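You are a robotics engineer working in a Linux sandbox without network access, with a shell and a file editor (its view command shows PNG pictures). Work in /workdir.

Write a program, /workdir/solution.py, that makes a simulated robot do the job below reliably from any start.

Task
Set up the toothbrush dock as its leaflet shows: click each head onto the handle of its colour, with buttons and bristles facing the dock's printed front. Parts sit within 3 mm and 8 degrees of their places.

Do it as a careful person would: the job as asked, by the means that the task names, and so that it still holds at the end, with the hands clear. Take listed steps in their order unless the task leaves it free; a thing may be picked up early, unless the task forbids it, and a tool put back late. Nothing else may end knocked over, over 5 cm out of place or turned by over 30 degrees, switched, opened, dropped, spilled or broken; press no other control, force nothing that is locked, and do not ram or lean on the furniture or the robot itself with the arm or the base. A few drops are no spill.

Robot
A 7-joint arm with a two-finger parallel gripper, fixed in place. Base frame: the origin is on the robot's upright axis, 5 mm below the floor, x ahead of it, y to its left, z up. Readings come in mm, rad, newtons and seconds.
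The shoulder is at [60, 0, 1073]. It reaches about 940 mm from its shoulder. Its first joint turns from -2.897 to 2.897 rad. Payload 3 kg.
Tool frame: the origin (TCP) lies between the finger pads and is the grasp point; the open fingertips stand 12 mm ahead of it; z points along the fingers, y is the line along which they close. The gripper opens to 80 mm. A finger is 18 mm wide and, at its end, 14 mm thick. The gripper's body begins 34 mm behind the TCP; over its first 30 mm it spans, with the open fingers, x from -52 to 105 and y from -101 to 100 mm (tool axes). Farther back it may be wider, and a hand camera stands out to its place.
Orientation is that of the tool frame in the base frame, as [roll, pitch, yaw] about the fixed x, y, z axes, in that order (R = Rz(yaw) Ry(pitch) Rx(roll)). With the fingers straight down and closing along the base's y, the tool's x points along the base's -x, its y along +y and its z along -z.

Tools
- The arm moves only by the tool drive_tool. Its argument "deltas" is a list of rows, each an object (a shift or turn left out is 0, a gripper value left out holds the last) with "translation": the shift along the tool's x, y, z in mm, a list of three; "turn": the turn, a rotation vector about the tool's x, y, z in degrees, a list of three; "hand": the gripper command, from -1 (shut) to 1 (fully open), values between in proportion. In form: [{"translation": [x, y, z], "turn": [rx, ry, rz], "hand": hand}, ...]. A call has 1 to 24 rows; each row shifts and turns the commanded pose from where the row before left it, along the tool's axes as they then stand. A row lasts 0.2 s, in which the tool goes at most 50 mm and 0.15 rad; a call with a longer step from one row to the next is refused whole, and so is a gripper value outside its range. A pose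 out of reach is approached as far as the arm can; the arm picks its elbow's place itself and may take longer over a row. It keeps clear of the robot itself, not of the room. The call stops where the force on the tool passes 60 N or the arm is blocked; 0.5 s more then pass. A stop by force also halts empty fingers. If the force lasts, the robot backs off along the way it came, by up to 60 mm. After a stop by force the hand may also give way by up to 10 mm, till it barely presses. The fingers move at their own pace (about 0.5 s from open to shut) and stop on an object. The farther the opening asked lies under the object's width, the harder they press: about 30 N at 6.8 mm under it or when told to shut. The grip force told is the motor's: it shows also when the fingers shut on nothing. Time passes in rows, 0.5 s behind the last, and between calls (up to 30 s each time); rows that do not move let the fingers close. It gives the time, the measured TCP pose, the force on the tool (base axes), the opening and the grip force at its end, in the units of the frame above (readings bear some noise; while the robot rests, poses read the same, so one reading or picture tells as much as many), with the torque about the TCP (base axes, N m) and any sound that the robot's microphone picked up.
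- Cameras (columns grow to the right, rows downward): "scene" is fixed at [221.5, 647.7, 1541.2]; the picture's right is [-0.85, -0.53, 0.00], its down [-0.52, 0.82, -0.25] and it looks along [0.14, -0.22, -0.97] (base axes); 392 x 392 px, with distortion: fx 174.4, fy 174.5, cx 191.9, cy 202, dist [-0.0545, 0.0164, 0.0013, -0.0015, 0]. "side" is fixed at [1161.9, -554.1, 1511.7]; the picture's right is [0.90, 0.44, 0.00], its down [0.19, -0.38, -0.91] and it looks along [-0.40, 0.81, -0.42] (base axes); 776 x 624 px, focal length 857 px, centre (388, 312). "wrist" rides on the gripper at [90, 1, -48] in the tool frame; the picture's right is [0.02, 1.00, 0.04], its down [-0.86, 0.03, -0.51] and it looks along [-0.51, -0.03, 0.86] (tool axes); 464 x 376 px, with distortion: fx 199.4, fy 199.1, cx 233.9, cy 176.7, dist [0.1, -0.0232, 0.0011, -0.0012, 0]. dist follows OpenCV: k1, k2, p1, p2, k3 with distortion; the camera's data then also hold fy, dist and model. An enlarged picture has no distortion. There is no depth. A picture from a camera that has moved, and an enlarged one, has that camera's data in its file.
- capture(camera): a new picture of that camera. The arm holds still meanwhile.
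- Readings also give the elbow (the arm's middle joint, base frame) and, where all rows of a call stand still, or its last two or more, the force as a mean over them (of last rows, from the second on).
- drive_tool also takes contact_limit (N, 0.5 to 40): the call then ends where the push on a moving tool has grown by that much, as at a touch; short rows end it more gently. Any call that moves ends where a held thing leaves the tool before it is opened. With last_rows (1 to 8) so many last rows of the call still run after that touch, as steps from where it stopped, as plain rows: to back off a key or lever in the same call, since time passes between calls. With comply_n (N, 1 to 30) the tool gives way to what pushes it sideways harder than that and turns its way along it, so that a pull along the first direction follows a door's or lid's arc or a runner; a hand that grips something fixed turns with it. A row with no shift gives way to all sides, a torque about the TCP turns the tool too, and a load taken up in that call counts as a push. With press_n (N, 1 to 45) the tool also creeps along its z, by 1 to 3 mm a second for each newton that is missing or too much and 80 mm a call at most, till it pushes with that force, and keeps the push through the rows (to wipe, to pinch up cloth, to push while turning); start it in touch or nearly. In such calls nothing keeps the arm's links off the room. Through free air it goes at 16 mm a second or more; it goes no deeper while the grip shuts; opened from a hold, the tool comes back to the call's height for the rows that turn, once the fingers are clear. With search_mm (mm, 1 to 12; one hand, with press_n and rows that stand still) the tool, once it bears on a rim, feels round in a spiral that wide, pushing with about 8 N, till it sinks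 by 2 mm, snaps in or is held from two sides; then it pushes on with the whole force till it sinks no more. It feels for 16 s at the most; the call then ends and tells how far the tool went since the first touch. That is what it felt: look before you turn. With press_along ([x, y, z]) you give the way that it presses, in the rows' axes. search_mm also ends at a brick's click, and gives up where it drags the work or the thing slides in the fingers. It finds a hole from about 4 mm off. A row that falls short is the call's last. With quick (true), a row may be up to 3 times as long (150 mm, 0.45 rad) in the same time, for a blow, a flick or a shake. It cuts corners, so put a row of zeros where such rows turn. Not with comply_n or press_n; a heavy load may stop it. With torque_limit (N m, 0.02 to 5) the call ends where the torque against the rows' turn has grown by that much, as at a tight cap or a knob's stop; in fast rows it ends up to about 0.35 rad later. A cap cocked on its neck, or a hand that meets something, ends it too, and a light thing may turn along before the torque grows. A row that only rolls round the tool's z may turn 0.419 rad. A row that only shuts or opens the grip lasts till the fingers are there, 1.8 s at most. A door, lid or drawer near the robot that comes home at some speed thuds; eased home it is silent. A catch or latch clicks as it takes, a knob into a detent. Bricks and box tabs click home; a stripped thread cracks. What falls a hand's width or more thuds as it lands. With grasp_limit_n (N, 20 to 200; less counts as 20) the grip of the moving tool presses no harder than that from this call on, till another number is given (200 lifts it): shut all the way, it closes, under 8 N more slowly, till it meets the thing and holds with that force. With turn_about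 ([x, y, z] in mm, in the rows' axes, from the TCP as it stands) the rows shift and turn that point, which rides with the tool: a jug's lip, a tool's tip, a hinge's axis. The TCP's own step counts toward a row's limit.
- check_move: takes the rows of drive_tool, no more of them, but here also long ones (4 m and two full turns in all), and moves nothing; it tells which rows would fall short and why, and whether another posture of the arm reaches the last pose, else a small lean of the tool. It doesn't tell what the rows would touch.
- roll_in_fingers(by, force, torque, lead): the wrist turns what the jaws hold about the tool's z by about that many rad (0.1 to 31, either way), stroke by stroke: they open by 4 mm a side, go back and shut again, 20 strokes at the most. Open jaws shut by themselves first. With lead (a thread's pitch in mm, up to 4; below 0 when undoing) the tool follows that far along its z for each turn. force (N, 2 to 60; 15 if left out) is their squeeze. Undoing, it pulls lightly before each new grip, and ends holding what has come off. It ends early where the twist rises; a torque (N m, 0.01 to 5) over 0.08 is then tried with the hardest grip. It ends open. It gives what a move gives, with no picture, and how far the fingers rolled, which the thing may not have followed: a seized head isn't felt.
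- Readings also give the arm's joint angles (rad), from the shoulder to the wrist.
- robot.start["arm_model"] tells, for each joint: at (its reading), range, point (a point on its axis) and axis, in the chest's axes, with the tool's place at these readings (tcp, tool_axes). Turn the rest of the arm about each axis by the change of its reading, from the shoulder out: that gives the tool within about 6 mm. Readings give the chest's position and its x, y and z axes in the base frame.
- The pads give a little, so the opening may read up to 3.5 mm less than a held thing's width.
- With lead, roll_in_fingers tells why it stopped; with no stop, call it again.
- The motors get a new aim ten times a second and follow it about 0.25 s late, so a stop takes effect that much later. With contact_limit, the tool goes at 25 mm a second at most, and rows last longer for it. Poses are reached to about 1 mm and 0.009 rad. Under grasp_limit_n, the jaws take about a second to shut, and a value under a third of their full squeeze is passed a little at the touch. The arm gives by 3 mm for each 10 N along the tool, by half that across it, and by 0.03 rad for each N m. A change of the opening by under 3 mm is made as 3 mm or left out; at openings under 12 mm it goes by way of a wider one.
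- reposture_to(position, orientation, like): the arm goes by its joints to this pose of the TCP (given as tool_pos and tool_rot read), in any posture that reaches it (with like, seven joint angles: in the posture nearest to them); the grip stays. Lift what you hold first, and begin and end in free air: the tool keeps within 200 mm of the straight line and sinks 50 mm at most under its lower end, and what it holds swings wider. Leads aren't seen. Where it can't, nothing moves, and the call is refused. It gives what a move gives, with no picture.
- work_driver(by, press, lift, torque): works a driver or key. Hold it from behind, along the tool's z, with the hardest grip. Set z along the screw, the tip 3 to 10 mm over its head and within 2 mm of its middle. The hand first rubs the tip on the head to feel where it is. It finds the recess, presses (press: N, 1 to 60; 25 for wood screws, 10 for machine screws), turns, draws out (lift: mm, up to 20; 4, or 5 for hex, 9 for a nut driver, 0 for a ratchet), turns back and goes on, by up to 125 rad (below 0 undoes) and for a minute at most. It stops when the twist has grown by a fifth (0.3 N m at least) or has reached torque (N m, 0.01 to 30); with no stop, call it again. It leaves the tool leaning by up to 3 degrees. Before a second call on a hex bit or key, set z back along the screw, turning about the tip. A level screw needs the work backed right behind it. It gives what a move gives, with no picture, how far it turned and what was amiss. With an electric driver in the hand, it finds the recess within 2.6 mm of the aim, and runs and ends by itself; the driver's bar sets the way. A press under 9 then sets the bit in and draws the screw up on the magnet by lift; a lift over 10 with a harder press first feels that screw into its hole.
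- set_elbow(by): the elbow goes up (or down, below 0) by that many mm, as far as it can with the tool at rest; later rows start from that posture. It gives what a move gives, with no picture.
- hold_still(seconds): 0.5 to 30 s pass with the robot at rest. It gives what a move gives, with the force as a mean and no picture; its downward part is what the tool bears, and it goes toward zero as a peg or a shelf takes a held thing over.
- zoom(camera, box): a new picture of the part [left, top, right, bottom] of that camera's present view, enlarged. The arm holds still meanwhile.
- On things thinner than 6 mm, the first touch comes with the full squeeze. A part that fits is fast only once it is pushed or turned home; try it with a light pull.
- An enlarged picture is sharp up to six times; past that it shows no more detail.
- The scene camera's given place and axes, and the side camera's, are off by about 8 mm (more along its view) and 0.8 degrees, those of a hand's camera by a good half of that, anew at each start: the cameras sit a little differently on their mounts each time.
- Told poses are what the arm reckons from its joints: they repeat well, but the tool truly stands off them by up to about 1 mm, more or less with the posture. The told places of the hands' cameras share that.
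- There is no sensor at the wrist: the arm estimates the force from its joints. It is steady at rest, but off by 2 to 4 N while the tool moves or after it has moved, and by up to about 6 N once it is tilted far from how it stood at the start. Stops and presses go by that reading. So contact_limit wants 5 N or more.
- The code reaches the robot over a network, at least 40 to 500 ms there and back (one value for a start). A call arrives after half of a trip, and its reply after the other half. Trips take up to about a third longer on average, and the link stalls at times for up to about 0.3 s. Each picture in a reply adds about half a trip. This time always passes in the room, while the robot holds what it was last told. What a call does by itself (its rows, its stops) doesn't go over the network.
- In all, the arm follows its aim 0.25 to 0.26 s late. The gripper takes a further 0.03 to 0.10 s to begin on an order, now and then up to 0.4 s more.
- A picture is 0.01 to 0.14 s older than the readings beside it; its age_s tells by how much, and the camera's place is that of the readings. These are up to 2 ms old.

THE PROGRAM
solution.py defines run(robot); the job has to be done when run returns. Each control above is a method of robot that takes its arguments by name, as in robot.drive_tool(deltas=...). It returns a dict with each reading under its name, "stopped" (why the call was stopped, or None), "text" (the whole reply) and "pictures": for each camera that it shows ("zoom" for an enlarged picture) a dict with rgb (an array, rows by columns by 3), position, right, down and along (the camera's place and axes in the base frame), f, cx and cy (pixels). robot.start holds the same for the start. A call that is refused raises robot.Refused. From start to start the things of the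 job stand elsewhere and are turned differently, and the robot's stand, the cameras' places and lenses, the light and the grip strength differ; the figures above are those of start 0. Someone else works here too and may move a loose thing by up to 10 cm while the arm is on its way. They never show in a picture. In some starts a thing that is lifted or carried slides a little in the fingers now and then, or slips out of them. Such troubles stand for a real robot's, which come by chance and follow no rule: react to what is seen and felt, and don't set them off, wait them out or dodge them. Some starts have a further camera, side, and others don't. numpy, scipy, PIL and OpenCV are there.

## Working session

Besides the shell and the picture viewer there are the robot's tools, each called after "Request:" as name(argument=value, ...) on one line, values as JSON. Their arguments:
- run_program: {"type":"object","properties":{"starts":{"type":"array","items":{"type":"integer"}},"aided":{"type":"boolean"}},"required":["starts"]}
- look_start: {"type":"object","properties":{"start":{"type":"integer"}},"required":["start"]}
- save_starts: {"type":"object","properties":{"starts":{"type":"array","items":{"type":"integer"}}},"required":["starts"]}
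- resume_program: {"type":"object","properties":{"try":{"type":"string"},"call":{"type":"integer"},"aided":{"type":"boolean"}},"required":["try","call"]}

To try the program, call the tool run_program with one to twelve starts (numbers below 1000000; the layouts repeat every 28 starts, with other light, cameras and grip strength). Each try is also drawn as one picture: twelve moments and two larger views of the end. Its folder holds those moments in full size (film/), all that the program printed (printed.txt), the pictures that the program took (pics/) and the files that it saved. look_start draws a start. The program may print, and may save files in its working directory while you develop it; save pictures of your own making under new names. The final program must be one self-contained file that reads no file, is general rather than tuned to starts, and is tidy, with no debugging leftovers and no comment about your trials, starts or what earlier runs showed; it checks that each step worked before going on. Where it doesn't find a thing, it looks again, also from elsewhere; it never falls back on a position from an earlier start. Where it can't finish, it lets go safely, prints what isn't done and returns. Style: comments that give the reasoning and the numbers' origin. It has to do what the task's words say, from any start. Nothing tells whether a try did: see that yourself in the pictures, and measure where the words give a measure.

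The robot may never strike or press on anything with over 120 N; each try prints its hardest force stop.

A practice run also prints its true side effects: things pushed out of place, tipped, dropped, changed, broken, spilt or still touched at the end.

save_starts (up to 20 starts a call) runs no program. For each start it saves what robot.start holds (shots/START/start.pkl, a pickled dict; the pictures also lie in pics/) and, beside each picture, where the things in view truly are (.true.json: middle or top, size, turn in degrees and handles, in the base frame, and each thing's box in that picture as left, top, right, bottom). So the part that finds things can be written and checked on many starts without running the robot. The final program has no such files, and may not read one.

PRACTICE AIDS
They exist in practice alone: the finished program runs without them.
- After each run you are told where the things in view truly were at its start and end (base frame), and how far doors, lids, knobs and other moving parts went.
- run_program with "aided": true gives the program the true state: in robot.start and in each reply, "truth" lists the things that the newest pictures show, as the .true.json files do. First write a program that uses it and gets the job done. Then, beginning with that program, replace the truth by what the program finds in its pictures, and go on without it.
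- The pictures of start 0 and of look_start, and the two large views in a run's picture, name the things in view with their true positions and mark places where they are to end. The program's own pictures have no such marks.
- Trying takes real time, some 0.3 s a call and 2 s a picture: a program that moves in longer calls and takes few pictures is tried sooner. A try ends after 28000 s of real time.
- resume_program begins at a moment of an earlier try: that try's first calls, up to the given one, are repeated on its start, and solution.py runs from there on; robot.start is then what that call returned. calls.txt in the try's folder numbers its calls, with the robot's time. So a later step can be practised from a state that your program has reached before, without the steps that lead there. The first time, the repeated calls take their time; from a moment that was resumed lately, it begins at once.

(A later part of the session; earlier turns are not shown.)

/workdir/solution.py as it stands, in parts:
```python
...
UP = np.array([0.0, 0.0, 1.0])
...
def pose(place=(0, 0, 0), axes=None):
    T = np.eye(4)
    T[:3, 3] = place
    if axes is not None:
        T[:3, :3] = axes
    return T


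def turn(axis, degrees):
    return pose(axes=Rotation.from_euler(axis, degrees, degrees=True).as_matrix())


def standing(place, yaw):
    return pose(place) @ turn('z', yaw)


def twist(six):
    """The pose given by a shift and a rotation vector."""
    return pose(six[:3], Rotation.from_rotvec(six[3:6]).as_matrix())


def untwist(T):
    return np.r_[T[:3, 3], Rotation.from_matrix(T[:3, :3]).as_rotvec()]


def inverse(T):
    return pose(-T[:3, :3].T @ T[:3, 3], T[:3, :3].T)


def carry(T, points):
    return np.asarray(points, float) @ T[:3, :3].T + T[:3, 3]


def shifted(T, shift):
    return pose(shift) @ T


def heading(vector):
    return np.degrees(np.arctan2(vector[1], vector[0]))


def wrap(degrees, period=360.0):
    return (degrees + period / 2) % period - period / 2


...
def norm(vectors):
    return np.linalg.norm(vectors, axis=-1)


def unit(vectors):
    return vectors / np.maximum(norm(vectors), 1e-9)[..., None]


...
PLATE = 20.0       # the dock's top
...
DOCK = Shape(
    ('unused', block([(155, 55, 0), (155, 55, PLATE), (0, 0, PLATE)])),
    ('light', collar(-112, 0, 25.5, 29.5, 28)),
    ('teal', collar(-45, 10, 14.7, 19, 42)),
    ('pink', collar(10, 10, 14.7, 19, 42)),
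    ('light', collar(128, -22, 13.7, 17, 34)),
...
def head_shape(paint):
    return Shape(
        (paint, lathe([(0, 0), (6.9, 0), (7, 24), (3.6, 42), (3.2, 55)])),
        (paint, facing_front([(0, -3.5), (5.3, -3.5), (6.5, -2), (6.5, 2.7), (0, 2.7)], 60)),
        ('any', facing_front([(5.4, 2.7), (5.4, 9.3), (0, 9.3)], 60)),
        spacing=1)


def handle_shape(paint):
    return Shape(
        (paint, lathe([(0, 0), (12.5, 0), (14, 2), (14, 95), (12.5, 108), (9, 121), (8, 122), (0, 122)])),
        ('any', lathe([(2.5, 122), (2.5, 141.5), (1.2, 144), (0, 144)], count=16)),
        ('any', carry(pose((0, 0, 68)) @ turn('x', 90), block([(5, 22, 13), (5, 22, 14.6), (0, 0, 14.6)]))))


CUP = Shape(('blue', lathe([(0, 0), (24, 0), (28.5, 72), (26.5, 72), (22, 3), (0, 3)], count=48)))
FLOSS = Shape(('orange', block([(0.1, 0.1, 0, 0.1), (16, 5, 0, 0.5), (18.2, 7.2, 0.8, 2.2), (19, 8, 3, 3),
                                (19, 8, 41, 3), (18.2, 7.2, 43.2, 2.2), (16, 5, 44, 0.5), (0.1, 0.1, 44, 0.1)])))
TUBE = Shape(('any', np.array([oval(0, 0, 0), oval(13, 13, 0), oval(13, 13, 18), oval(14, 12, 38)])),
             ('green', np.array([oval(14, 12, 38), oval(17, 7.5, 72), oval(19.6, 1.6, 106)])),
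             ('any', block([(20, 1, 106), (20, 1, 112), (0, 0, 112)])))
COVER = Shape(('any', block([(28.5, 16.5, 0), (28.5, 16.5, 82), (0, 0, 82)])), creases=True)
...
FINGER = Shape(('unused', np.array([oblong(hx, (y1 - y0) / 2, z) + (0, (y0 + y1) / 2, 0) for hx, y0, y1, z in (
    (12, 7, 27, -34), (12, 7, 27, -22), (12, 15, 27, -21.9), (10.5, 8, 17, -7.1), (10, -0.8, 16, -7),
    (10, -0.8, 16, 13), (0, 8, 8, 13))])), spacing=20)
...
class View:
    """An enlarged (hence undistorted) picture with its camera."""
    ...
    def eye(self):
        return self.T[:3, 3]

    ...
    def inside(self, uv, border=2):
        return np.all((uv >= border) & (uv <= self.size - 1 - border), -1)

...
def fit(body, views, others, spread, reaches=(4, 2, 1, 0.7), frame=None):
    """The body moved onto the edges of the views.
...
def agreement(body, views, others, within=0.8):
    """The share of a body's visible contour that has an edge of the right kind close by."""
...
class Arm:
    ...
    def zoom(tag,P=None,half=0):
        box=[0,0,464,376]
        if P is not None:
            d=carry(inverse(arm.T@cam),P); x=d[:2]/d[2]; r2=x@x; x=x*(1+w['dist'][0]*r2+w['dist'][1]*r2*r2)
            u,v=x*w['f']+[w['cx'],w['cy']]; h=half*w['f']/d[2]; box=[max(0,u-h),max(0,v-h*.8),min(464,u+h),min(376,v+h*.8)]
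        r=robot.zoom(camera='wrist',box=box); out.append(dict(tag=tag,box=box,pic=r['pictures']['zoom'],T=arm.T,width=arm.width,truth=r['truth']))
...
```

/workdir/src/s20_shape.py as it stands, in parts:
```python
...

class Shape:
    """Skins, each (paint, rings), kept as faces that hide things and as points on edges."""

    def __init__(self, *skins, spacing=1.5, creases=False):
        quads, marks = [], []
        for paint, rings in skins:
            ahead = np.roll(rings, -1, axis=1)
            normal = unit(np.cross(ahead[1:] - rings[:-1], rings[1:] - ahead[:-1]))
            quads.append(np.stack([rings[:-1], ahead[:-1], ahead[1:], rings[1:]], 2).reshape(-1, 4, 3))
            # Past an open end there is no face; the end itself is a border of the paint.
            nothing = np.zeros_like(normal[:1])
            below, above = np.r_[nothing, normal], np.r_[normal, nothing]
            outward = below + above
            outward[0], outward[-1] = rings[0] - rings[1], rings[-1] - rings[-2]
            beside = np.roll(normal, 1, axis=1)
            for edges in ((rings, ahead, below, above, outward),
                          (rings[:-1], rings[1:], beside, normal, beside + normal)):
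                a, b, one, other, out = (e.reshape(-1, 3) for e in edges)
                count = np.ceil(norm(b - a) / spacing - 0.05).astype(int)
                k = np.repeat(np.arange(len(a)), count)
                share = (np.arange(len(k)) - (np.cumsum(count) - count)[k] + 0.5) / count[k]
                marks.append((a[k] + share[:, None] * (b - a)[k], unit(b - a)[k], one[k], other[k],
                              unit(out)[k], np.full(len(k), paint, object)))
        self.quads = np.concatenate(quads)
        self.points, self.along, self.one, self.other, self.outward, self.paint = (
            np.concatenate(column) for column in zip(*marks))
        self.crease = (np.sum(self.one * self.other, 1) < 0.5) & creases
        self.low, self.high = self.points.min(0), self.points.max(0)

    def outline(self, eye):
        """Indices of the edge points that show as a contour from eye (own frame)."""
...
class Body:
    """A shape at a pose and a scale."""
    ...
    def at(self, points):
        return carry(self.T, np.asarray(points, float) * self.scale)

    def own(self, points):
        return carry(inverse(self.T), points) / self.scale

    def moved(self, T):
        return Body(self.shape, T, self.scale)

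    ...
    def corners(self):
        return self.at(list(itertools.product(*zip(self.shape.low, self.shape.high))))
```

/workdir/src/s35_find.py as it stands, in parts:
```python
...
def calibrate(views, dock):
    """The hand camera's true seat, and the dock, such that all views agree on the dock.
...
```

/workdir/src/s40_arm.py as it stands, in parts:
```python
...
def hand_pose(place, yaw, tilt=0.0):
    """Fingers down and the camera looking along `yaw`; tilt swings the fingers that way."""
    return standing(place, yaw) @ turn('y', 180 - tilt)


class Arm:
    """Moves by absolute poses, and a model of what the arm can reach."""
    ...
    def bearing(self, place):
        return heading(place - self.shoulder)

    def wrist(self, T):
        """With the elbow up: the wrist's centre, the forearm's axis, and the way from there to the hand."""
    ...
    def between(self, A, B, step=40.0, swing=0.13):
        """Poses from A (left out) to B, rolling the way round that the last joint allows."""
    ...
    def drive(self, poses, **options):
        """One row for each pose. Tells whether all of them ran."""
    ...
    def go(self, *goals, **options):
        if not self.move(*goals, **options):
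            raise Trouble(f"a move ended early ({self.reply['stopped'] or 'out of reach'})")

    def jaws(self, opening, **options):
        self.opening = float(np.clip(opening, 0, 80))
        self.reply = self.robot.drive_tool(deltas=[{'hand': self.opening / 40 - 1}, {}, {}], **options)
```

View /workdir/v/a.png

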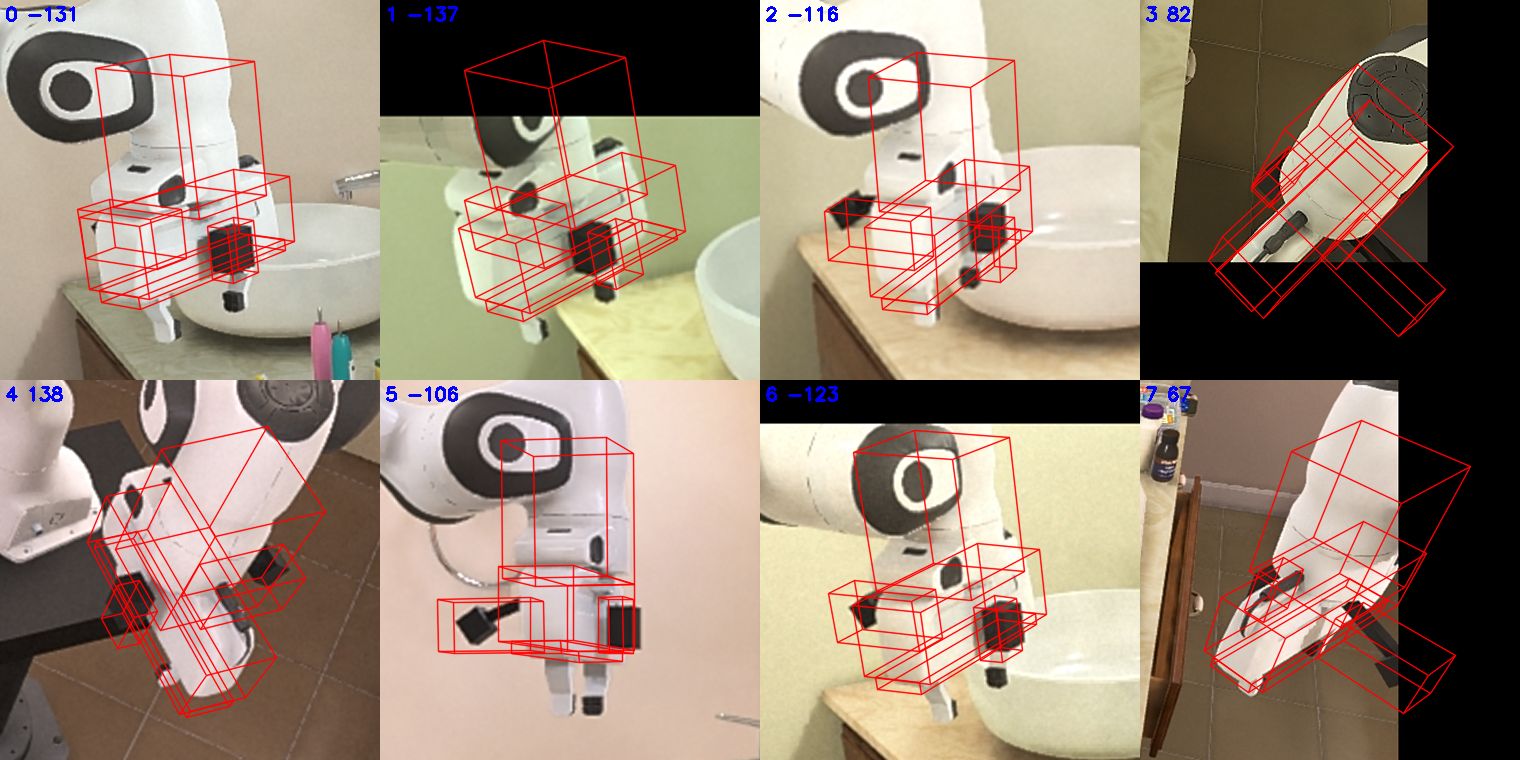

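```bash
cd /workdir
python3 - <<'E'
p='/workdir/src/s20_shape.py'; s=open(p).read()
s=s.replace("""        self.low, self.high = self.points.min(0), self.points.max(0)
""","""        self.low, self.high = self.points.min(0), self.points.max(0)
        self.cloud = thinned(np.concatenate([self.points, *map(spread_over, self.quads)]), 3)
""")
s=s.replace('''class Shape:
''','''def spread_over(quad, spacing=3.0):
    a, b, c, d = quad
    across, along = (int(max(norm(u), norm(v)) / spacing) + 2 for u, v in ((b - a, c - d), (d - a, c - b)))
    return np.linspace(np.linspace(a, b, across), np.linspace(d, c, across), along).reshape(-1, 3)


def thinned(points, cell):
    return points[np.unique(np.round(points / cell), axis=0, return_index=True)[1]]


class Shape:
''')
open(p,'w').write(s)
p='/workdir/src/s40_arm.py'; s=open(p).read()
s=s.replace('''    def jaws(self''','''    def ease(self, goal, stages=4, **options):
        """A short move through free air, in stages that even out the reckoning of the aim.

        The joints come to rest up to 0.7 mm off at the tool, anew each time, so each stage's
        miss counts only by its share of the mean."""
        for k in range(stages):
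            self.aim = self.aim @ twist(untwist(inverse(self.aim) @ self.T) / (k + 1))
            self.go(shifted(goal, UP * 1.3 * (stages - 1 - k)), step=10, **options)

    def jaws(self''')
open(p,'w').write(s)
E
cat > src/s45_eye.py <<'E'
class Eye:
    """The hand camera."""

    def __init__(self, arm):
        self.arm, self.lens = arm, arm.robot.start['pictures']['wrist']
        self.seat = inverse(arm.T) @ View(self.lens).told
        self.size = np.array(self.lens['rgb'].shape[1::-1])
        self.mount = np.eye(4)    # from the told seat to the true one

    def view(self, points=None, border=4):
        """An enlarged picture round these points, or the whole field without distortion."""
        arm, low, high = self.arm, np.zeros(2), self.size
        if points is not None:
            local = carry(inverse(arm.T @ self.seat @ self.mount), points)
            flat = np.clip(local[:, :2] / np.maximum(local[:, 2:], 1), -1.4, 1.4)
            bend = 1 + self.lens['dist'][0] * norm(flat) ** 2 + self.lens['dist'][1] * norm(flat) ** 4
            uv = flat * bend[:, None] * self.lens['f'] + [self.lens['cx'], self.lens['cy']]
            # Past six times there is no more detail.
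            half = self.size / 2 * np.clip(np.max((np.ptp(uv, axis=0) + 2 * border) / self.size), 1 / 6, 1)
            middle = np.clip((uv.min(0) + uv.max(0)) / 2, half, self.size - half)
            low, high = np.maximum(middle - half, 0), np.minimum(middle + half, self.size)
        reply = arm.robot.zoom(camera='wrist', box=np.r_[low, high].tolist())
        fingers = [Body(FINGER, arm.T @ turn('z', side) @ pose((0, arm.width / 2, 0))) for side in (0, 180)]
        return View(reply['pictures']['zoom'], self.mount, fingers)

    def stance(self, place, yaw, slant, distance, lowest):
        """A hand pose that sees `place` along `yaw`, about `slant` degrees off the upright.

        Where that is out of reach, the hand leans outward or the place moves off the
        picture's middle, as little as will do. None if nothing does."""
        out = turn('z', self.arm.bearing(place))
        for outward, off in sorted(itertools.product(range(0, 45, 5), range(0, 20, 5)), key=sum):
            T = out @ turn('y', -outward) @ inverse(out) @ hand_pose((0, 0, 0), yaw, slant - 25)
            sight = (T @ turn('y', -25 - off))[:3, 2]    # well clear of the fingers, at 56 degrees
            T[:3, 3] = place - sight * distance - T[:3, :3] @ self.seat[:3, 3]
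            T[:3, 3] += sight / sight[2] * max(lowest - T[2, 3], 0)
            if self.arm.spare(T) > 3:
                return T
        return None


E
cat > src/s50_plan.py <<'E'
# ----------------------------------------------------------------------------
# Planning: how to hold a part, and which way to take it
# ----------------------------------------------------------------------------

# The hand as boxes (low and high corner) in the tool's axes: the underside, the body, the
# box at its back, the camera with its bracket, the flange. From the told spans and pictures.
HAND = np.array([[(-21, -101, -44), (21, 101, -34)], [(-32, -101, -150), (32, 101, -44)],
                 [(-52, -17, -85), (-30, 17, -39)], [(30, -18, -85), (112, 18, -39)],
                 [(-46, -46, -215), (46, 46, -100)]])


def fingers(opening):
    """Boxes of both fingers: the tip with its pad, the shank, the root."""
    one = np.array([[(-9, 0, -6), (9, 15, 12)], [(-10, 8, -15), (10, 21, -6)], [(-11, 8, -34), (11, 27, -15)]])
    return np.r_[one + (0, opening / 2, 0), -(one + (0, opening / 2, 0)) * (1, 1, -1)]


def gap(boxes, points):
    """The least distance from points to boxes; under 0 by the depth of a point inside."""
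    if not len(points):
        return np.inf
    over = abs(points[:, None] - boxes.mean(1)) - abs(boxes[:, 1] - boxes[:, 0]) / 2
    return np.min(norm(np.maximum(over, 0)) + np.minimum(over.max(2), 0))


class Grip:
    """The hand's pose in a part's frame, the part's width there, and the opening to come in with."""

    def __init__(self, T, width, opening, cost=0.0):
        self.T, self.width, self.opening, self.cost = T, width, opening, cost


class Room:
    """What the hand has to keep clear of: the counter, known bodies and the clutter's points."""

    def __init__(self, arm, counter, bodies, clutter):
        self.arm, self.counter, self.clutter = arm, counter, clutter
        self.cloud = np.concatenate([body.at(body.shape.cloud) for body in bodies])

    def clearance(self, T, opening, load=()):
        """Free mm round the hand and the box of what it holds, counted up to about 25."""
        boxes = np.array([*HAND, *fingers(opening), *load])
        lows = T[2, 3] + np.minimum(boxes[:, 0] * T[2, :3], boxes[:, 1] * T[2, :3]).sum(1)
        near = self.cloud[self.cloud[:, 2] > lows.min() - 25]
        near = carry(inverse(T), near)
        near = near[np.all((near > boxes.min((0, 1)) - 25) & (near < boxes.max((0, 1)) + 25), 1)]
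        # The wrist's two joints make a lump of about 80 mm round their centre.
        unknown = min(gap(boxes, carry(inverse(T), self.clutter)),
                      np.min(norm(self.clutter - self.arm.wrist(T)[0]), initial=np.inf) - 80)
        return min(25, gap(boxes, near), unknown / 2.5,    # clutter is known less well
                   lows.min() - self.counter + 3, lows[:len(HAND)].min() - self.counter - PLATE)

    def risk(self, T, opening):
        """The cost of bringing the hand straight down to T; infinite if it cannot be done."""
        spare = min(self.arm.spare(T), self.arm.spare(shifted(T, 45 * UP)))
        clear = 25
        for rise in (0, 20, 45, 80):
            if spare < 2 or clear < 2:
                return np.inf
            clear = min(clear, self.clearance(shifted(T, rise * UP), opening))
        return 20 / clear + 10 / spare if clear >= 2 else np.inf

    def within_reach(self, T):
        inward = unit((self.arm.shoulder - T[:3, 3]) * [1, 1, 0])
        for pull in range(0, 200, 4):
            if self.arm.spare(shifted(T, inward * pull)) >= 2:
                return shifted(T, inward * pull)
        return T

    def route(self, start, goal, opening, load=()):
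        """Poses that go up, across and down to the goal, as low as is safe."""
        best = (np.inf, None)
        for rise, bow in sorted(itertools.product(range(0, 250, 20), (0, 50, 100)), key=sum):
            cost = rise + bow
            if cost >= best[0]:
                break
            level = max(start[2, 3], goal[2, 3]) + rise
            one, other = (shifted(T, (level - T[2, 3]) * UP) for T in (start, goal))
            across = self.arm.between(one, other, 20, 0.1)
            across = [shifted(T, unit((self.arm.shoulder - T[:3, 3]) * [1, 1, 0])
                              * min(bow, 20 * (k + 1), 20 * (len(across) - 1 - k)))
                      for k, T in enumerate(across)]
            poses = []
            for leg in (self.arm.between(start, one, 20), across, self.arm.between(other, goal, 20)):
                for T in leg:
                    poses.append(self.within_reach(T))
                    # Straight up and down was checked when the grip was chosen.
                    if cost < best[0] and (leg is across or np.any(poses[-1] != T)):
                        cost += max(20 - self.clearance(poses[-1], opening, load), 0) ** 3 / 10
                poses.append(poses[-1])    # a pause, or the lagging arm would cut the corner
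            best = min(best, (cost, poses), key=lambda way: way[0])
        return best[1]


E
cat > src/s55_parts.py <<'E'
ROUND = range(0, 360, 15)


class Part(Body):
    """A part of the set: where it belongs on the dock, and where the pads may take it.

    holds: (hand yaws, the pads' middle, width, cost) in the part's frame at scale 1.
    period: the turn after which it looks the same. depth: how far it goes into its seat."""

    def __init__(self, name, shape, paint, seat, depth, holds, period=360, squeeze=200):
        super().__init__(shape)
        self.name, self.paint, self.seat, self.depth = name, paint, np.array(seat, float), depth
        self.holds, self.period, self.squeeze = holds, period, squeeze

    def grips(self, tilts):
        for yaws, middle, width, cost in self.holds:
            for yaw, tilt in itertools.product(yaws, tilts):
                T = hand_pose(np.multiply(middle, self.scale), yaw, tilt) @ pose((0, 0, -3))
                if gap(HAND, carry(inverse(T), self.shape.cloud * self.scale)) > 3:
                    yield Grip(T, width * self.scale, width * self.scale + 9, cost + (tilt / 22) ** 2)


def product():
    head = [((0, 180), (0, -2.9, 60), 12.8, 0), ((90, 270), (0, 0, 60), 13, 1)]
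    handle = [(ROUND, (0, 0, 104), 28, 0), (ROUND, (0, 0, 112), 26.5, 1)]
    return [
        Part('first yellow head', head_shape('yellow'), 'yellow', (88, 24, 28), 18, head),
        Part('second yellow head', head_shape('yellow'), 'yellow', (64, 24, 28), 18, head),
        Part('cover', COVER, None, (76, 24, PLATE), 8,
             [((0, 180), (0, 0, 73), 33.4, 0), ((90, 270), (0, 0, 73), 57.4, 0.5)], 180, 20),
        Part('floss box', FLOSS, 'orange', (62, -33, PLATE), 10,
             [((0, 180), (x, 0, 38), 16, abs(x) / 10) for x in (0, -10, 10)] + [((90, 270), (0, 0, 38), 38, 1)], 180, 20),
        Part('tube', TUBE, 'green', (128, -22, PLATE), 14, [((0, 180), (0, 0, 103), 8, 0)], 360, 20),
        Part('cup', CUP, 'blue', (-112, 0, PLATE), 8, [(ROUND, (0, 0, 64), 56.6, 0)], 15, 20),
        Part('teal handle', handle_shape('teal'), 'teal', (-45, 10, PLATE), 22, handle),
        Part('pink handle', handle_shape('pink'), 'pink', (10, 10, PLATE), 22, handle),
        Part('teal head', head_shape('teal'), 'teal', (-45, 10, PLATE + 122), 22, head),
        Part('pink head', head_shape('pink'), 'pink', (10, 10, PLATE + 122), 22, head)]


E
cat > src/x3.py <<'E'
import pickle,time
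np.set_printoptions(precision=2,suppress=True,linewidth=200)
LOG=open('log.txt','w')
def log(*a): print(*a,file=LOG,flush=True)
def deg(T): return untwist(T)*[1,1,1,57.3,57.3,57.3]
NAMES={'first yellow head':'yellow brush head','second yellow head':'yellow brush head','cover':'clear brush cover','floss box':'floss box','tube':'toothpaste tube','cup':'rinse cup','teal handle':'teal toothbrush handle','pink handle':'pink toothbrush handle','teal head':'teal brush head','pink head':'pink brush head'}
def run(robot):
    arm=Arm(robot); eye=Eye(arm); out=[]
    tr=[t for t in robot.start['truth'] if 'size' in t]
    dk=[t for t in tr if t['name']=='toothbrush dock'][0]
    dock=Body(DOCK,standing([*dk['centre'][:2],dk['foot_top_z'][0]],dk['yaw']),dk['size'][0]/310); z0=dock.T[2,3]
    V=[]
    for dy,sl,d in((0,20,330),(0,50,300),(0,20,200),(-70,30,230),(80,30,230),(170,30,230)):
        arm.go(eye.stance(dock.at([-15,0,30]),dk['yaw']+90+dy,sl,d,z0+130)); V.append(eye.view(dock.at([[-145,-40,30],[145,-40,30],[145,40,30],[-145,40,30]])))
    eye.mount,dock=calibrate(V,dock); log('cal',deg(eye.mount),dock.T[:3,3],dock.scale,dk)
    parts=product(); s=dock.scale; z0=dock.T[2,3]
    for p in parts:
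        t=[t for t in tr if t['name']==NAMES[p.name]][0]; tr.remove(t); p.scale=s
        p.T=standing([*t['centre'][:2],z0+4*s],t['yaw'])@pose((0,1.2*('head' in p.name),0))
    clutter=dock.at([[x,-55+.36*z,z] for x in(170,200,230) for z in range(0,290,10)])
    def snap(tag,bodies,pts=None):
        v=eye.view(pts); out.append((tag,np.uint8(v.rgb),v.T,v.f,v.centre,arm.T,arm.width,[(getattr(b,'name','dock'),b.T,b.scale) for b in bodies])); return v
    def state(tag,goal): log('   ',tag,deg(inverse(goal)@arm.T@hold),'aim',(inverse(goal)@arm.aim@hold)[:3,3],'F',arm.force,'M',arm.reply['moment'],arm.width,arm.reply['finger_force'],arm.reply['stopped'],[k for k in('click','thud','sound') if k in arm.reply['text']])
    try:
      for p in parts:
        others=[q for q in parts if q is not p]+[dock]
        room=Room(arm,z0,others,clutter); t0=time.time()
        best=(np.inf,); G=list(p.grips(range(-40,41,10)))
        for g in G:
            a=room.risk(p.T@g.T,g.opening)
            if a<np.inf:
              for yaw in ((0,180) if p.period==180 else range(0,360,30)):
                c=a+g.cost+room.risk(dock.T@standing(p.seat*s,yaw)@g.T,g.opening)+abs(wrap(yaw,p.period))/5
                if c<best[0]: best=(c,g,yaw)
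        log(p.name,'plan',len(G),best[0],round(time.time()-t0,1))
        if best[0]==np.inf: continue
        c,g,yaw=best; log('  yaw',yaw,'grip yaw',heading(g.T[:3,1])-90,'tilt',np.degrees(np.arcsin(-g.T[2,0])),g.T[:3,3])
        arm.jaws(g.opening)
        log('  route',arm.drive(room.route(arm.aim,shifted(p.T@g.T,UP*70),g.opening)),round(time.time()-t0,1))
        v=snap('pre',[p],p.corners()); b=fit(p,[v],others,(2,2,0,0,0,.1,0)); log('  pre',deg(inverse(p.T)@b.T),agreement(b,[v],others)); p.T=b.T
        arm.ease(p.T@g.T)
        v=snap('at',[p],p.corners()); b=fit(p,[v],others,(2,2,.5,0,0,.1,0),(2,1,.6)); log('  at',deg(inverse(p.T)@b.T),agreement(b,[v],others)); p.T=b.T
        arm.jaws(0,grasp_limit_n=p.squeeze); hold=inverse(arm.T)@p.T; state('shut',p.T); log('  width',g.width)
        arm.go(shifted(arm.aim,UP*35),step=8)
        p.T=arm.T@hold; v=snap('held',[p],p.corners()); b=fit(p,[v],others,(1,1,.7,.03,.08,.08,0),(3,2,1,.6),arm.T); log('  held',deg(inverse(p.T)@b.T),agreement(b,[v],others)); hold=inverse(arm.T)@b.T
        cs=carry(hold,p.shape.cloud*s); load=[(cs.min(0),cs.max(0))]
        goal=dock.T@standing(p.seat*s,yaw); top=p.depth*s+(70 if p.name=='cover' else 0)
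        log('  route',arm.drive(room.route(arm.aim,shifted(goal@inverse(hold),UP*(top+25)),g.width,load)))
        arm.ease(shifted(goal@inverse(hold),UP*(top+8)))
        p.T=arm.T@hold; v=snap('hover',[p,dock],np.r_[p.corners(),p.moved(goal).corners()]); w=snap('hoverw',[p,dock])
        b=fit(p,[v],others,(1,1,.7,.03,.08,.08,0),(3,2,1,.6),arm.T); log('  held',deg(inverse(p.T)@b.T),agreement(b,[v],others)); hold=inverse(arm.T)@b.T; p.T=b.T
        if p.seat[2]>100:
            h=[q for q in parts if q.paint==p.paint][0]; b=fit(h,[v,w],[q for q in parts+[dock] if q is not h],(1,1,.3,.02,.02,.1,0),(3,2,1,.6)); log('  handle',deg(inverse(h.T)@b.T),agreement(b,[v,w],[p,dock]))
            goal=pose(b.at([0,0,144])-UP*22*s,goal[:3,:3])
        else:
            b=fit(dock,[v,w],parts,(2,2,.3,0,0,.003,0),(2,1,.6)); log('  dock',deg(inverse(dock.T)@b.T),agreement(b,[v,w],parts)); goal=b.T@standing(p.seat*s,yaw)
        arm.ease(shifted(goal@inverse(hold),UP*(p.depth*s+2))); arm.drive([arm.aim]*3); state('over',goal); f0=arm.force
        for h in np.arange(p.depth*s,-18,-2):
            T=shifted(goal@inverse(hold),UP*h); arm.drive([T]*3); state(f'{h:.0f}',goal)
            if (arm.force-f0)[2]>(44 if p.seat[2]>100 else 22): break
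        p.T=arm.T@hold; snap('down',[p,dock],p.corners())
        arm.drive([arm.T]*2); arm.jaws(g.opening); state('open',goal); arm.go(shifted(arm.aim,UP*55),step=8)
        p.T=goal; v=snap('after',[p,dock],p.corners()); b=fit(p,[v],others,(.5,.5,5,.02,.02,.1,0)); log('  after',deg(inverse(p.T)@b.T),agreement(b,[v],others))
        log('  truth',[(dock.own([*t['centre'][:2],t['foot_top_z'][0]]),t['yaw']-dk['yaw'],t['tilt']) for t in robot.capture(camera='wrist')['truth'] if t['name']==NAMES[p.name]])
    finally: pickle.dump(out,open('data.pkl','wb'))
E
cat src/s[0-9]*.py src/x3.py > solution.py; python3 -c "import solution" && rm log.txt
```

```text
(no output)
```

Request:
run_program(starts=[5], aided=true)

```text
start 5: the program ran to its end; ended at 713 s after 444 calls; force stops 0; side effects: none; picture: runs/006_start5/film.png
truly, at the start (base frame, mm): toothbrush dock middle [664.0, 219.0, 841.0], turned -56.0 degrees; teal toothbrush handle middle [471.0, 558.0, 897.0], turned -99.0 degrees; pink toothbrush handle middle [426.0, 605.0, 897.0], turned -112.0 degrees; yellow brush head middle [326.0, 535.0, 856.0], turned 161.0 degrees; yellow brush head middle [356.0, 499.0, 856.0], turned -3.0 degrees; clear brush cover middle [493.0, 498.0, 864.0], turned -170.0 degrees; floss box middle [474.0, 398.0, 844.0], turned -77.0 degrees; toothpaste tube middle [510.0, 367.0, 880.0], turned -174.0 degrees; rinse cup middle [578.0, 432.0, 859.0], turned -125.0 degrees; teal brush head middle [405.0, 456.0, 856.0], turned -61.0 degrees; pink brush head middle [445.0, 429.0, 856.0], turned -136.0 degrees; toothbrush tray middle [464.0, 488.0, 827.0], turned -47.0 degrees; tumbler middle [709.0, 500.0, 865.0], turned -37.0 degrees
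truly, at the end (base frame, mm): toothbrush dock middle [664.0, 219.0, 841.0], turned -56.0 degrees; teal toothbrush handle middle [646.0, 264.0, 914.0], turned -56.0 degrees; pink toothbrush handle middle [679.0, 216.0, 914.0], turned -55.0 degrees; yellow brush head middle [736.0, 155.0, 881.0], turned -58.0 degrees; yellow brush head middle [722.0, 176.0, 881.0], turned -56.0 degrees; clear brush cover middle [729.0, 167.0, 881.0], turned -55.0 degrees; floss box middle [474.0, 398.0, 844.0], turned -77.0 degrees; toothpaste tube middle [721.0, 95.0, 897.0], turned -55.0 degrees; rinse cup middle [599.0, 317.0, 876.0], turned -57.0 degrees; teal brush head middle [645.0, 263.0, 1001.0], turned -53.0 degrees; pink brush head middle [678.0, 215.0, 1001.0], turned -55.0 degrees; print key middle [847.0, 255.0, 861.0], slid to -0.0 (shut 0.0, open 2.0); next name key middle [845.0, 289.0, 861.0], slid to -0.0 (shut 0.0, open 2.0); printer power key middle [843.0, 323.0, 861.0], slid to -0.0 (shut 0.0, open 2.0); label printer middle [902.0, 274.0, 839.0], turned -86.0 degrees; tape cover middle [944.0, 295.0, 861.0], turned to -0.0 degrees (shut 0.0, open 115.0)
truly, parts that move: print key slides from 0 (shut) to 2 (open) mm: -0 at the start, -0 to -0 on the way, -0 at the end; next name key slides from 0 (shut) to 2 (open) mm: -0 at the start, -0 to -0 on the way, -0 at the end; printer power key slides from 0 (shut) to 2 (open) mm: -0 at the start, -0 to -0 on the way, -0 at the end; left drawer slides from 0 (shut) to 340 (open) mm: 0 at the start, 0 to 0 on the way, 0 at the end; tape cover turns from 0 (shut) to 115 (open) degrees: -0 at the start, -0 to -0 on the way, -0 at the end; thermometer key slides from 0 (shut) to 1 (open) mm: -0 at the start, -0 to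 -0 on the way, -0 at the end; scale tare button slides from 0 (shut) to 2 (open) mm: -0 at the start, -0 to -0 on the way, -0 at the end
```

```bash
cd /workdir && sed -e 's/ \+/ /g' -e 's/M \[[^]]*\]//' runs/006_start5/log.txt | cut -c1-170 | awk '/plan/{n++} n<=2||n>=10 || !/aim/ || /shut|over/'
```

```text
cal [-0.5 -1.73 -3.81 0.35 -0.37 0.14] [663.7 219. 817.07] 1.0503453772680686 {'name': 'toothbrush dock', 'centre': [664.0, 219.0, 841.0], 'size': [326.0, 116.0, 48.0], '
first yellow head plan 36 2.952496459508561 0.3
 yaw 0 grip yaw 0.0 tilt 7.016709298534876e-15 [-0. -3.05 66.02]
 route True 6.7
 pre [ 0.6 -0.58 0. 0. 0. 1.04] 0.9327149644475182
 at [-0.17 0.69 -0.26 0. 0. 1.47] 0.931920532307031
 shut [ 0. 0. -0. 0. 0. 0.] aim [ 0.24 -0.14 -0.01] F [ 0.17 0.39 -0.22]  12.4 51.9 None []
 width 13.44442082903128
 held [ 0.54 -0.02 0.01 0.37 -0.42 0.43] 0.9167704606049069
 route True
 held [-0.82 -0.49 -0.06 -0.46 0.6 -0.44] 0.9136922493604906
 dock [-0.02 0.36 -0.08 0. -0. -0. ] 0.9700876801566843
 over [ 0.42 -0.27 21. -0.09 0.16 0.09] aim [-0.01 0. 20.91] F [1.22 0.99 0.72]  12.4 51.9 None []
 19 [ 0.28 -0.3 18.7 -0.09 0.16 0.09] aim [-0.01 0. 18.91] F [1.11 0.67 0.42]  12.4 51.3 None []
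 17 [ 0.48 -0.19 16.7 -0.09 0.16 0.09] aim [-0.01 0. 16.91] F [0.78 1.21 0.11]  12.4 52.1 None []
 15 [ 0.37 -0.36 14.7 -0.09 0.16 0.09] aim [-0.01 0. 14.91] F [-0.2 1.3 0.36]  12.4 52.0 None []
 13 [ 0.15 -0.3 12.8 -0.08 0.27 0.09] aim [-0.01 0. 12.91] F [-0.33 1.15 0.45]  12.4 52.4 None []
 11 [ 0.29 -0.3 10.5 -0.09 0.16 0.09] aim [-0. 0. 10.91] F [-0.7 0.69 1.34]  12.4 51.6 None []
 9 [0.32 0.05 8.41 0.03 0.16 0.09] aim [-0. 0. 8.91] F [0.75 1.96 1.77]  12.4 52.2 None []
 7 [ 0.07 -0.27 6.4 -0.09 0.16 0.09] aim [-0. 0. 6.91] F [-0.23 2.06 1.33]  12.4 52.6 None []
 5 [ 0.07 -0.27 5.1 -0.09 0.16 0.09] aim [-0. 0. 4.91] F [-0.25 1.85 1.45]  12.4 52.4 None []
 3 [ 0.07 0.09 3. -0.09 0.16 0.09] aim [-0. 0. 2.91] F [-0.78 2.08 1.32]  12.4 51.9 None []
 1 [ 0.02 0. 1.1 -0.09 0.16 0.09] aim [-0. 0. 0.91] F [-0.64 2.29 1.05]  12.4 52.0 None []
 -1 [ 0.05 -0. 0.01 0.03 0.16 0.09] aim [ 0. -0. -1.09] F [0.08 2.26 3.86]  12.4 51.8 None []
 -3 [0.1 0.08 0.11 0.03 0.16 0.09] aim [ 0. -0. -3.09] F [-1.86 1.9 6.92]  12.4 52.2 None []
 -5 [-0. 0.18 0.02 0.26 0.15 0.09] aim [ 0. -0. -5.09] F [-1.17 1.79 9.67]  12.4 51.7 None []
 -7 [0.15 0.38 0.02 0.14 0.21 0.09] aim [ 0. -0. -7.09] F [-4.28 0.83 13.56]  12.4 51.8 None []
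 -9 [0.25 0.44 0.03 0.31 0.15 0.09] aim [ 0. -0. -9.09] F [-3.73 0.96 16.21]  12.4 52.0 None []
 -11 [0.37 0.74 0.03 0.43 0.15 0.09] aim [ 0. -0. -11.09] F [-4.6 0.81 19.59]  12.4 51.6 None []
 -13 [ 0.51 0.79 -0.27 0.43 0.26 0.09] aim [ 0.01 -0. -13.09] F [-5.83 0.6 23.04]  12.4 52.2 None []
 open [ 0.57 0.52 -0.27 0.43 0.26 0.09] aim [ 0.51 0.79 -0.27] F [-0.26 0.8 1.23]  22.4 0.0 None []
 after [ 0.06 -0.16 0.41 0.31 -0.09 -0.32] 0.9229189170392519
 truth [(array([89.03, 22.87, 27.58]), -2.0, 0), (array([-384.95, -93.27, 3.58]), 53.0, 0)]
second yellow head plan 36 3.3973129824813704 0.2
 yaw 0 grip yaw 0.0 tilt 7.016709298534876e-15 [-0. -3.05 66.02]
 route True 6.2
 pre [-0.96 0.02 0. 0. 0. 2.03] 0.9215294896712115
 at [ 0.25 -0.11 -0.24 0. 0. 0.24] 0.936723037119666
 shut [-0. 0. 0. 0. 0. 0.] aim [0.15 0.5 0.29] F [0.58 1.99 1.16]  12.7 51.8 None []
 width 13.44442082903128
 held [-0.16 0.28 -0.27 0.37 -0.01 0.16] 0.9099237275847856
 route True
 held [ 0.1 -0.61 0.16 -0.54 0.02 -0.55] 0.8978564783965967
 dock [ 0.16 0.35 -0.04 -0. 0. 0.01] 0.9343694725652618
 over [-0.19 -0.01 21.31 0.07 0.1 0.18] aim [-0.01 0. 20.91] F [0.62 1.02 2.43]  12.4 51.5 None []
 19 [-0.07 0.15 18.81 0.07 0.1 0.13] aim [-0.01 0. 18.91] F [0.51 1.49 2.04]  12.4 52.2 None []
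 17 [ 0.09 0.04 16.81 0.07 0.1 0.13] aim [-0.01 0. 16.91] F [0.88 1.49 2.18]  12.4 52.0 None []
 15 [ 0.12 0.26 14.71 0.07 0.1 0.13] aim [-0.01 0. 14.91] F [1.36 1.37 1.94]  12.4 52.1 None []
 13 [-0.24 -0.09 13.01 0.07 0.1 0.13] aim [-0.01 0. 12.91] F [1.36 0.27 1.55]  12.4 52.3 None []
 11 [-0.07 0.15 11.01 0.07 0.1 0.13] aim [-0. 0. 10.91] F [ 1.03 -0.26 1.57]  12.4 52.0 None []
 9 [-0.13 0.07 9.11 0.07 0.1 0.13] aim [-0. 0. 8.91] F [0.95 0.37 0.72]  12.4 51.9 None []
 7 [-0.01 0.24 6.81 0.07 0.1 0.13] aim [-0. 0. 6.91] F [ 0.72 0.61 -0.13]  12.4 51.7 None []
 5 [0.24 0.07 5.11 0.07 0.1 0.13] aim [-0. 0. 4.91] F [ 0.44 0.43 -0.07]  12.4 51.7 None []
 3 [0.15 0.12 3.01 0.07 0.1 0.13] aim [-0. 0. 2.91] F [ 0.82 0.07 -0.49]  12.4 51.9 None []
 1 [0.07 0.18 1.11 0.07 0.1 0.13] aim [-0. 0. 0.91] F [ 0.49 -0.24 0.16]  12.4 51.8 None []
 -1 [ 0.07 0.18 -0.09 0.07 0.1 0.13] aim [ 0. -0. -1.09] F [ 0.62 -0.72 2.4 ]  12.4 52.3 None []
 -3 [ 0.07 0.25 -0.09 0.13 0.1 0.18] aim [ 0. -0. -3.09] F [-0.51 -0.98 6.42]  12.4 52.3 None []
 -5 [-0.01 0.33 -0.09 0.12 0.21 0.18] aim [ 0. -0. -5.09] F [-1.75 -1.25 9.98]  12.4 51.4 None []
 -7 [ 0.11 0.49 -0.09 0.12 0.21 0.18] aim [ 0. -0. -7.09] F [-2.95 -1.49 13.49]  12.4 51.9 None []
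 -9 [ 0.22 0.66 -0.09 0.12 0.21 0.18] aim [ 0. -0. -9.09] F [-4.19 -1.77 17. ]  12.4 51.9 None []
 -11 [ 0.28 1.1 -0.29 0.12 0.21 0.18] aim [ 0. -0. -11.09] F [-5.44 -2.03 20.46]  12.4 51.8 None []
 -13 [ 0.35 1.35 -0.27 0.41 0.1 0.18] aim [ 0.01 -0. -13.09] F [-4.94 -1.82 23.55]  12.4 51.8 None []
 -15 [ 0.54 1.57 -0.26 0.53 -0.02 0.18] aim [ 0.01 -0. -15.09] F [-5.99 -2.08 27.06]  12.4 51.8 None []
 open [ 0.46 1.52 -0.27 0.41 0.1 0.18] aim [ 0.54 1.57 -0.26] F [ 0.15 -0.86 0.9 ]  22.4 0.1 None []
 after [-0.01 0.09 -0.01 0.18 0.05 0.4 ] 0.8394349225819072
 truth [(array([89.03, 22.87, 27.58]), -2.0, 0), (array([65. , 23.03, 27.57]), 0.0, 0)]
cover plan 36 9.60307487950763 0.1
 yaw 0 grip yaw -180.0 tilt -40.00000000000001 [-1.93 0. 78.97]
 route True 4.8
 pre [ 1.11 0.38 0. 0. 0. -0.06] 0.8420260270140785
 at [-0.1 0.12 -0.17 0. 0. -0.09] 0.785454051144277
 shut [-0. 0. 0. 0. 0. 0.] aim [-0.3 0.18 0.14] F [ 0.84 0.39 -0.06]  35.1 19.7 None []
 width 35.08153560075349
 held [ 0.28 0.36 -0.23 0.26 0.08 0.02] 0.7365809088203567
 route True
 held [ 0.01 1.1 0.67 0.87 -0.16 -1.19] 0.8093922580178506
 dock [ 0.3 0.18 0.09 0. -0. -0.02] 0.8487273342547874
 over [ 0.16 -0.2 10.49 0.11 -0.01 0.19] aim [-0. 0. 10.4] F [1.78 1.85 1.48]  35.4 21.0 None []
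 after [ 0.22 -0.01 2.2 0.06 0.33 0.68] 0.8317835582136156
 truth [(array([75.83, 23.75, 19.96]), 1.0, 0)]
floss box plan 72 inf 0.2
tube plan 18 5.102607712039832 0.2
 yaw 0 grip yaw 0.0 tilt 20.000000000000007 [ -1.03 0. 111. ]
 route True 6.0
 pre [ 0.32 0.03 0. 0. 0. -0.54] 0.7233987696038711
 at [-0.13 0.5 0.06 0. 0. -0.11] 0.7280714562272539
 shut [0. 0. 0. 0. 0. 0.] aim [ 0.53 0.09 -0.22] F [ 0.52 0.24 -0.94]  7.8 16.4 None []
 width 8.40276301814455
 held [ 0.68 -0.84 -0.06 -0.51 -0.4 0.4 ] 0.7632655863917939
 route True
 held [ 0.32 0.53 -0.03 0.21 -0.15 -0.71] 0.6936971735560361
 dock [ 0.15 0.49 -0. -0. 0. 0. ] 0.8434009927949578
 over [ 0.74 -0.16 17.01 -0.08 -0.29 0.06] aim [-0.01 0. 16.7 ] F [1.33 0.23 0.51]  7.0 38.8 None []
 after [-0.01 0.47 -0.3 -0.25 0.11 0.91] 0.8498906415989963
 truth [(array([128.34, -20.97, 19.98]), 1.0, 0)]
cup plan 216 2.2277292039009815 2.9
 yaw 0 grip yaw -150.0 tilt 7.0167092985348775e-15 [ 0. 0. 70.22]
 route True 10.5
 pre [-0.47 -1.07 0. 0. 0. -0.1 ] 0.7242323964647237
 at [0.68 0.43 0.39 0. 0. 0.69] 0.8177970565546474
 shut [0. 0. 0. 0. 0. 0.] aim [ 0.48 0.29 -0.6 ] F [ 0.05 -0.1 0.17]  58.9 19.5 None []
 width 59.449548353372684
 held [-0.36 -0.72 -0.02 -0.73 0.54 0.19] 0.8497124698001103
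 route True
 held [ 0.17 0.17 0.03 -0.06 -0.07 0.26] 0.8292400306604473
 dock [ 0.5 -0.31 -0.07 0. -0. -0.04] 0.9105632629939948
 over [-0.49 0.22 10.82 -0.1 0.05 0.24] aim [-0. 0. 10.4] F [ 0.15 -0.39 0.31]  58.9 19.9 None []
 after [-0.02 0.21 0.04 -1.07 -0.08 -0.55] 0.7477722926597656
 truth [(array([-111.8 , 1.26, 19.88]), -1.0, 0)]
teal handle plan 264 3.1905408857165978 2.1
 yaw 0 grip yaw -165.0 tilt 7.016709298534876e-15 [ 0. 0. 120.64]
 route True 7.9
 pre [ 0.19 0.25 0. 0. 0. -0.12] 0.8414828676078502
 at [-0.44 -0.28 -0.13 0. 0. 0.45] 0.8106022533759941
 shut [-0. -0. 0. 0. 0. 0.] aim [0.19 0.37 0.21] F [ 0.38 -0.53 -1.12]  24.3 52.0 None []
 width 27.83415249760382
 held [ 0.19 -0.24 -0.03 -0.11 -0.16 0.11] 0.9419521595990196
 route True
 held [ 0.18 0.72 0.01 0.16 -0.04 0.16] 0.8240278915311493
 dock [ 0.08 0.07 -0. 0. -0. -0.02] 0.8972829132986869
 over [-0.62 0.86 25.62 0.24 0.18 0.12] aim [-0.01 0. 25.11] F [ 2.36 0.69 -0.27]  24.3 51.9 None []
 after [-0.13 0.3 0.19 -0.21 -0.13 -1.27] 0.8515084323840433
 truth [(array([-44.94, 10.05, 19.91]), -1.0, 0)]
pink handle plan 264 3.4928368323755343 3.0
 yaw 0 grip yaw -150.0 tilt 9.999999999999998 [ 0.45 0.26 120.59]
 route True 8.8
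 pre [-0.11 -0.27 0. 0. 0. -0.52] 0.8520579763117243
 at [-0.4 -0.31 -0.11 0. 0. 0.43] 0.8490585208256339
 shut [-0. 0. -0. 0. 0. 0.] aim [-0.05 0.38 -0.13] F [-0.68 0.49 -0.93]  24.6 52.4 None []
 width 27.83415249760382
 held [ 0.26 0.26 -0.44 0.08 -0.2 -0.01] 0.9587199749245578
 route True
 held [-0.12 0.41 0.36 0.22 0.09 -0.32] 0.8928320218674054
 dock [-0.4 -0.13 -0.01 -0. 0. 0.04] 0.7200465357002267
 over [-0.22 0.45 24.92 0.3 0.07 -0.24] aim [-0.01 0. 25.11] F [-0.69 -0.48 -2.18]  24.6 51.4 None []
 after [ 0.1 0.04 0.49 -0.3 0.57 0.54] 0.8354057326612055
 truth [(array([10.52, 10.46, 19.93]), 1.0, 0)]
teal head plan 36 2.269383972043453 0.3
 yaw 0 grip yaw -180.0 tilt 7.016709298534876e-15 [ 0. -3.05 66.02]
 route True 5.2
 pre [-0.45 -0.02 0. 0. 0. -0.25] 0.9441790007244077
 at [ 0.07 -0.08 -0.11 0. 0. -1.7 ] 0.9325882757001945
 shut [-0. 0. 0. 0. 0. 0.] aim [-0.43 0.18 0.29] F [-0.54 1.45 0.31]  12.4 51.9 None []
 width 13.44442082903128
 held [-0.31 0.53 -0.13 0.46 0.34 -0.85] 0.9151331935440544
 route True
 held [ 0.5 -0.32 -0.18 -0.37 -0.35 -0.06] 0.9125400130738718
 handle [-0.06 -0.01 0.02 -0.14 -0.27 -1.17] 0.8496871427710941
 over [ 0.23 -0.13 25.07 -0.15 -0.16 -0.04] aim [-0.01 0. 25.11] F [0.3 0.01 1.32]  12.4 52.2 None []
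 after [ 0.01 0.08 -0.06 0.34 0.2 2.08] 0.7807444975930591
 truth [(array([-44.73, 8.74, 141.77]), 3.0, 0)]
pink head plan 36 3.8726080853383333 0.4
 yaw 0 grip yaw 90.0 tilt -10.000000000000007 [ 0. 0.52 65.98]
 route True 6.5
 pre [ 0.34 -0.47 0. 0. 0. -0.01] 0.9326217893237598
 at [-0.11 -0.16 -0.14 0. 0. -0.73] 0.8772670959941291
 shut [0. 0. 0. 0. 0. 0.] aim [-0.03 0.42 0.25] F [0.69 0.27 0.73]  11.9 52.2 None []
 width 13.654489904484892
 held [ 0.24 0.22 -0. 0.26 -0.14 0.18] 0.9368149990721728
 route True
 held [-0.06 0.23 0.04 0.05 0.01 -0.03] 0.9232749131307681
 handle [ 0.35 0.1 -0.01 -0.03 0.22 -0.13] 0.9045503268059861
 over [ 0.34 -0.24 25.48 -0.27 -0.06 0.17] aim [-0.01 0. 25.11] F [ 0.31 1.48 -1.68]  11.9 51.8 None []
 23 [ 0.34 -0.24 23.58 -0.27 -0.06 0.17] aim [-0.01 0. 23.11] F [ 0.08 1.15 -1.67]  11.9 52.6 None []
 21 [ 0.28 -0.32 21.48 -0.27 -0.06 0.17] aim [-0.01 0. 21.11] F [ 0.52 0.7 -1.9 ]  11.9 52.0 None []
 19 [ 0.2 -0.27 19.08 -0.27 -0.06 0.17] aim [-0.01 0. 19.11] F [ 0.99 0.85 -1.55]  11.9 52.1 None []
 17 [ 0.12 -0.21 16.88 -0.27 -0.06 0.17] aim [-0.01 0. 17.11] F [ 0.95 0.9 -1.5 ]  11.9 52.4 None []
 15 [ 0.17 -0.13 15.38 -0.27 -0.06 0.17] aim [-0.01 0. 15.11] F [ 1.01 0.01 -0.23]  11.9 52.2 None []
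 13 [ 0.15 0.01 14.18 -0.27 -0.06 0.17] aim [-0.01 0. 13.11] F [ 0.51 -0.33 2.27]  11.9 52.6 None []
 11 [ 0.33 0.09 13.38 -0.27 -0.17 0.19] aim [-0. 0. 11.11] F [ 0.14 -0.24 3.51]  11.9 52.3 None []
 9 [ 0.29 0.03 9.88 -0.27 -0.06 0.17] aim [-0. 0. 9.11] F [-0.14 -0.36 0.71]  11.9 52.4 None []
 7 [ 0.21 0.09 7.68 -0.27 -0.06 0.17] aim [-0. 0. 7.11] F [-0.34 -0.85 2.52]  11.9 51.4 None []
 5 [ 0.37 0.31 7.38 -0.27 -0.17 0.19] aim [-0. 0. 5.11] F [-0.45 -0.27 4.75]  11.9 52.3 None []
 3 [ 0.25 0.28 6.48 -0.15 -0.17 0.19] aim [-0. 0. 3.11] F [-0.68 0.34 7.03]  11.9 52.1 None []
 1 [-0.03 0.36 5.68 -0.04 -0.17 0.19] aim [-0. 0. 1.11] F [-0.86 0.49 9.21]  11.9 51.8 None []
 -1 [ 0.14 0.47 1.88 -0.15 -0.17 0.19] aim [ 0. -0. -0.89] F [0.13 0.64 6.21]  11.9 51.7 None []
 -3 [-0.02 0.23 0.08 -0.15 -0.17 0.19] aim [ 0. -0. -2.89] F [0.71 0.24 6.21]  11.9 51.6 None []
 -5 [-0.08 0.5 0.08 -0.15 -0.17 0.19] aim [ 0. -0. -4.89] F [0.47 0.12 8.9 ]  11.9 52.0 None []
 -7 [-0.33 0.51 0.08 0.02 -0.17 0.19] aim [ 0. -0. -6.89] F [ 1.12 0.1 11.75]  11.9 51.7 None []
 -9 [-0.49 1.34 0.07 0.02 -0.17 0.19] aim [ 0. -0. -8.89] F [ 0.35 -0.12 14.87]  11.9 52.0 None []
 -11 [-0.26 1.11 -0.03 0.13 -0.05 0.17] aim [ 0. -0. -10.89] F [ 0.04 0.17 18.42]  11.9 51.9 None []
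 -13 [-0.63 1.45 -0.03 0.13 -0.16 0.19] aim [ 0.01 -0. -12.89] F [ 0.09 -0.6 21.78]  11.9 51.7 None []
 -15 [-0.47 1.83 -0.03 0.25 -0.16 0.19] aim [ 0.01 -0. -14.89] F [-0.48 -1.11 26.89]  11.9 52.1 None []
 -17 [ 0.06 2.07 -0.23 0.25 -0.16 0.19] aim [ 0.01 -0. -16.89] F [-0.88 -1.01 28.71]  11.9 51.7 None []
 open [-0.11 2.59 -0.93 0.31 -0.28 0.21] aim [ 0.06 2.07 -0.23] F [ 1.41 -0.5 -1.32]  23.0 0.1 None []
 after [ 0.02 -0.05 -0.44 -0.42 0.07 0.61] 0.8342002614924077
 truth [(array([ 10.72, 9.15, 141.8 ]), 1.0, 0)]
```

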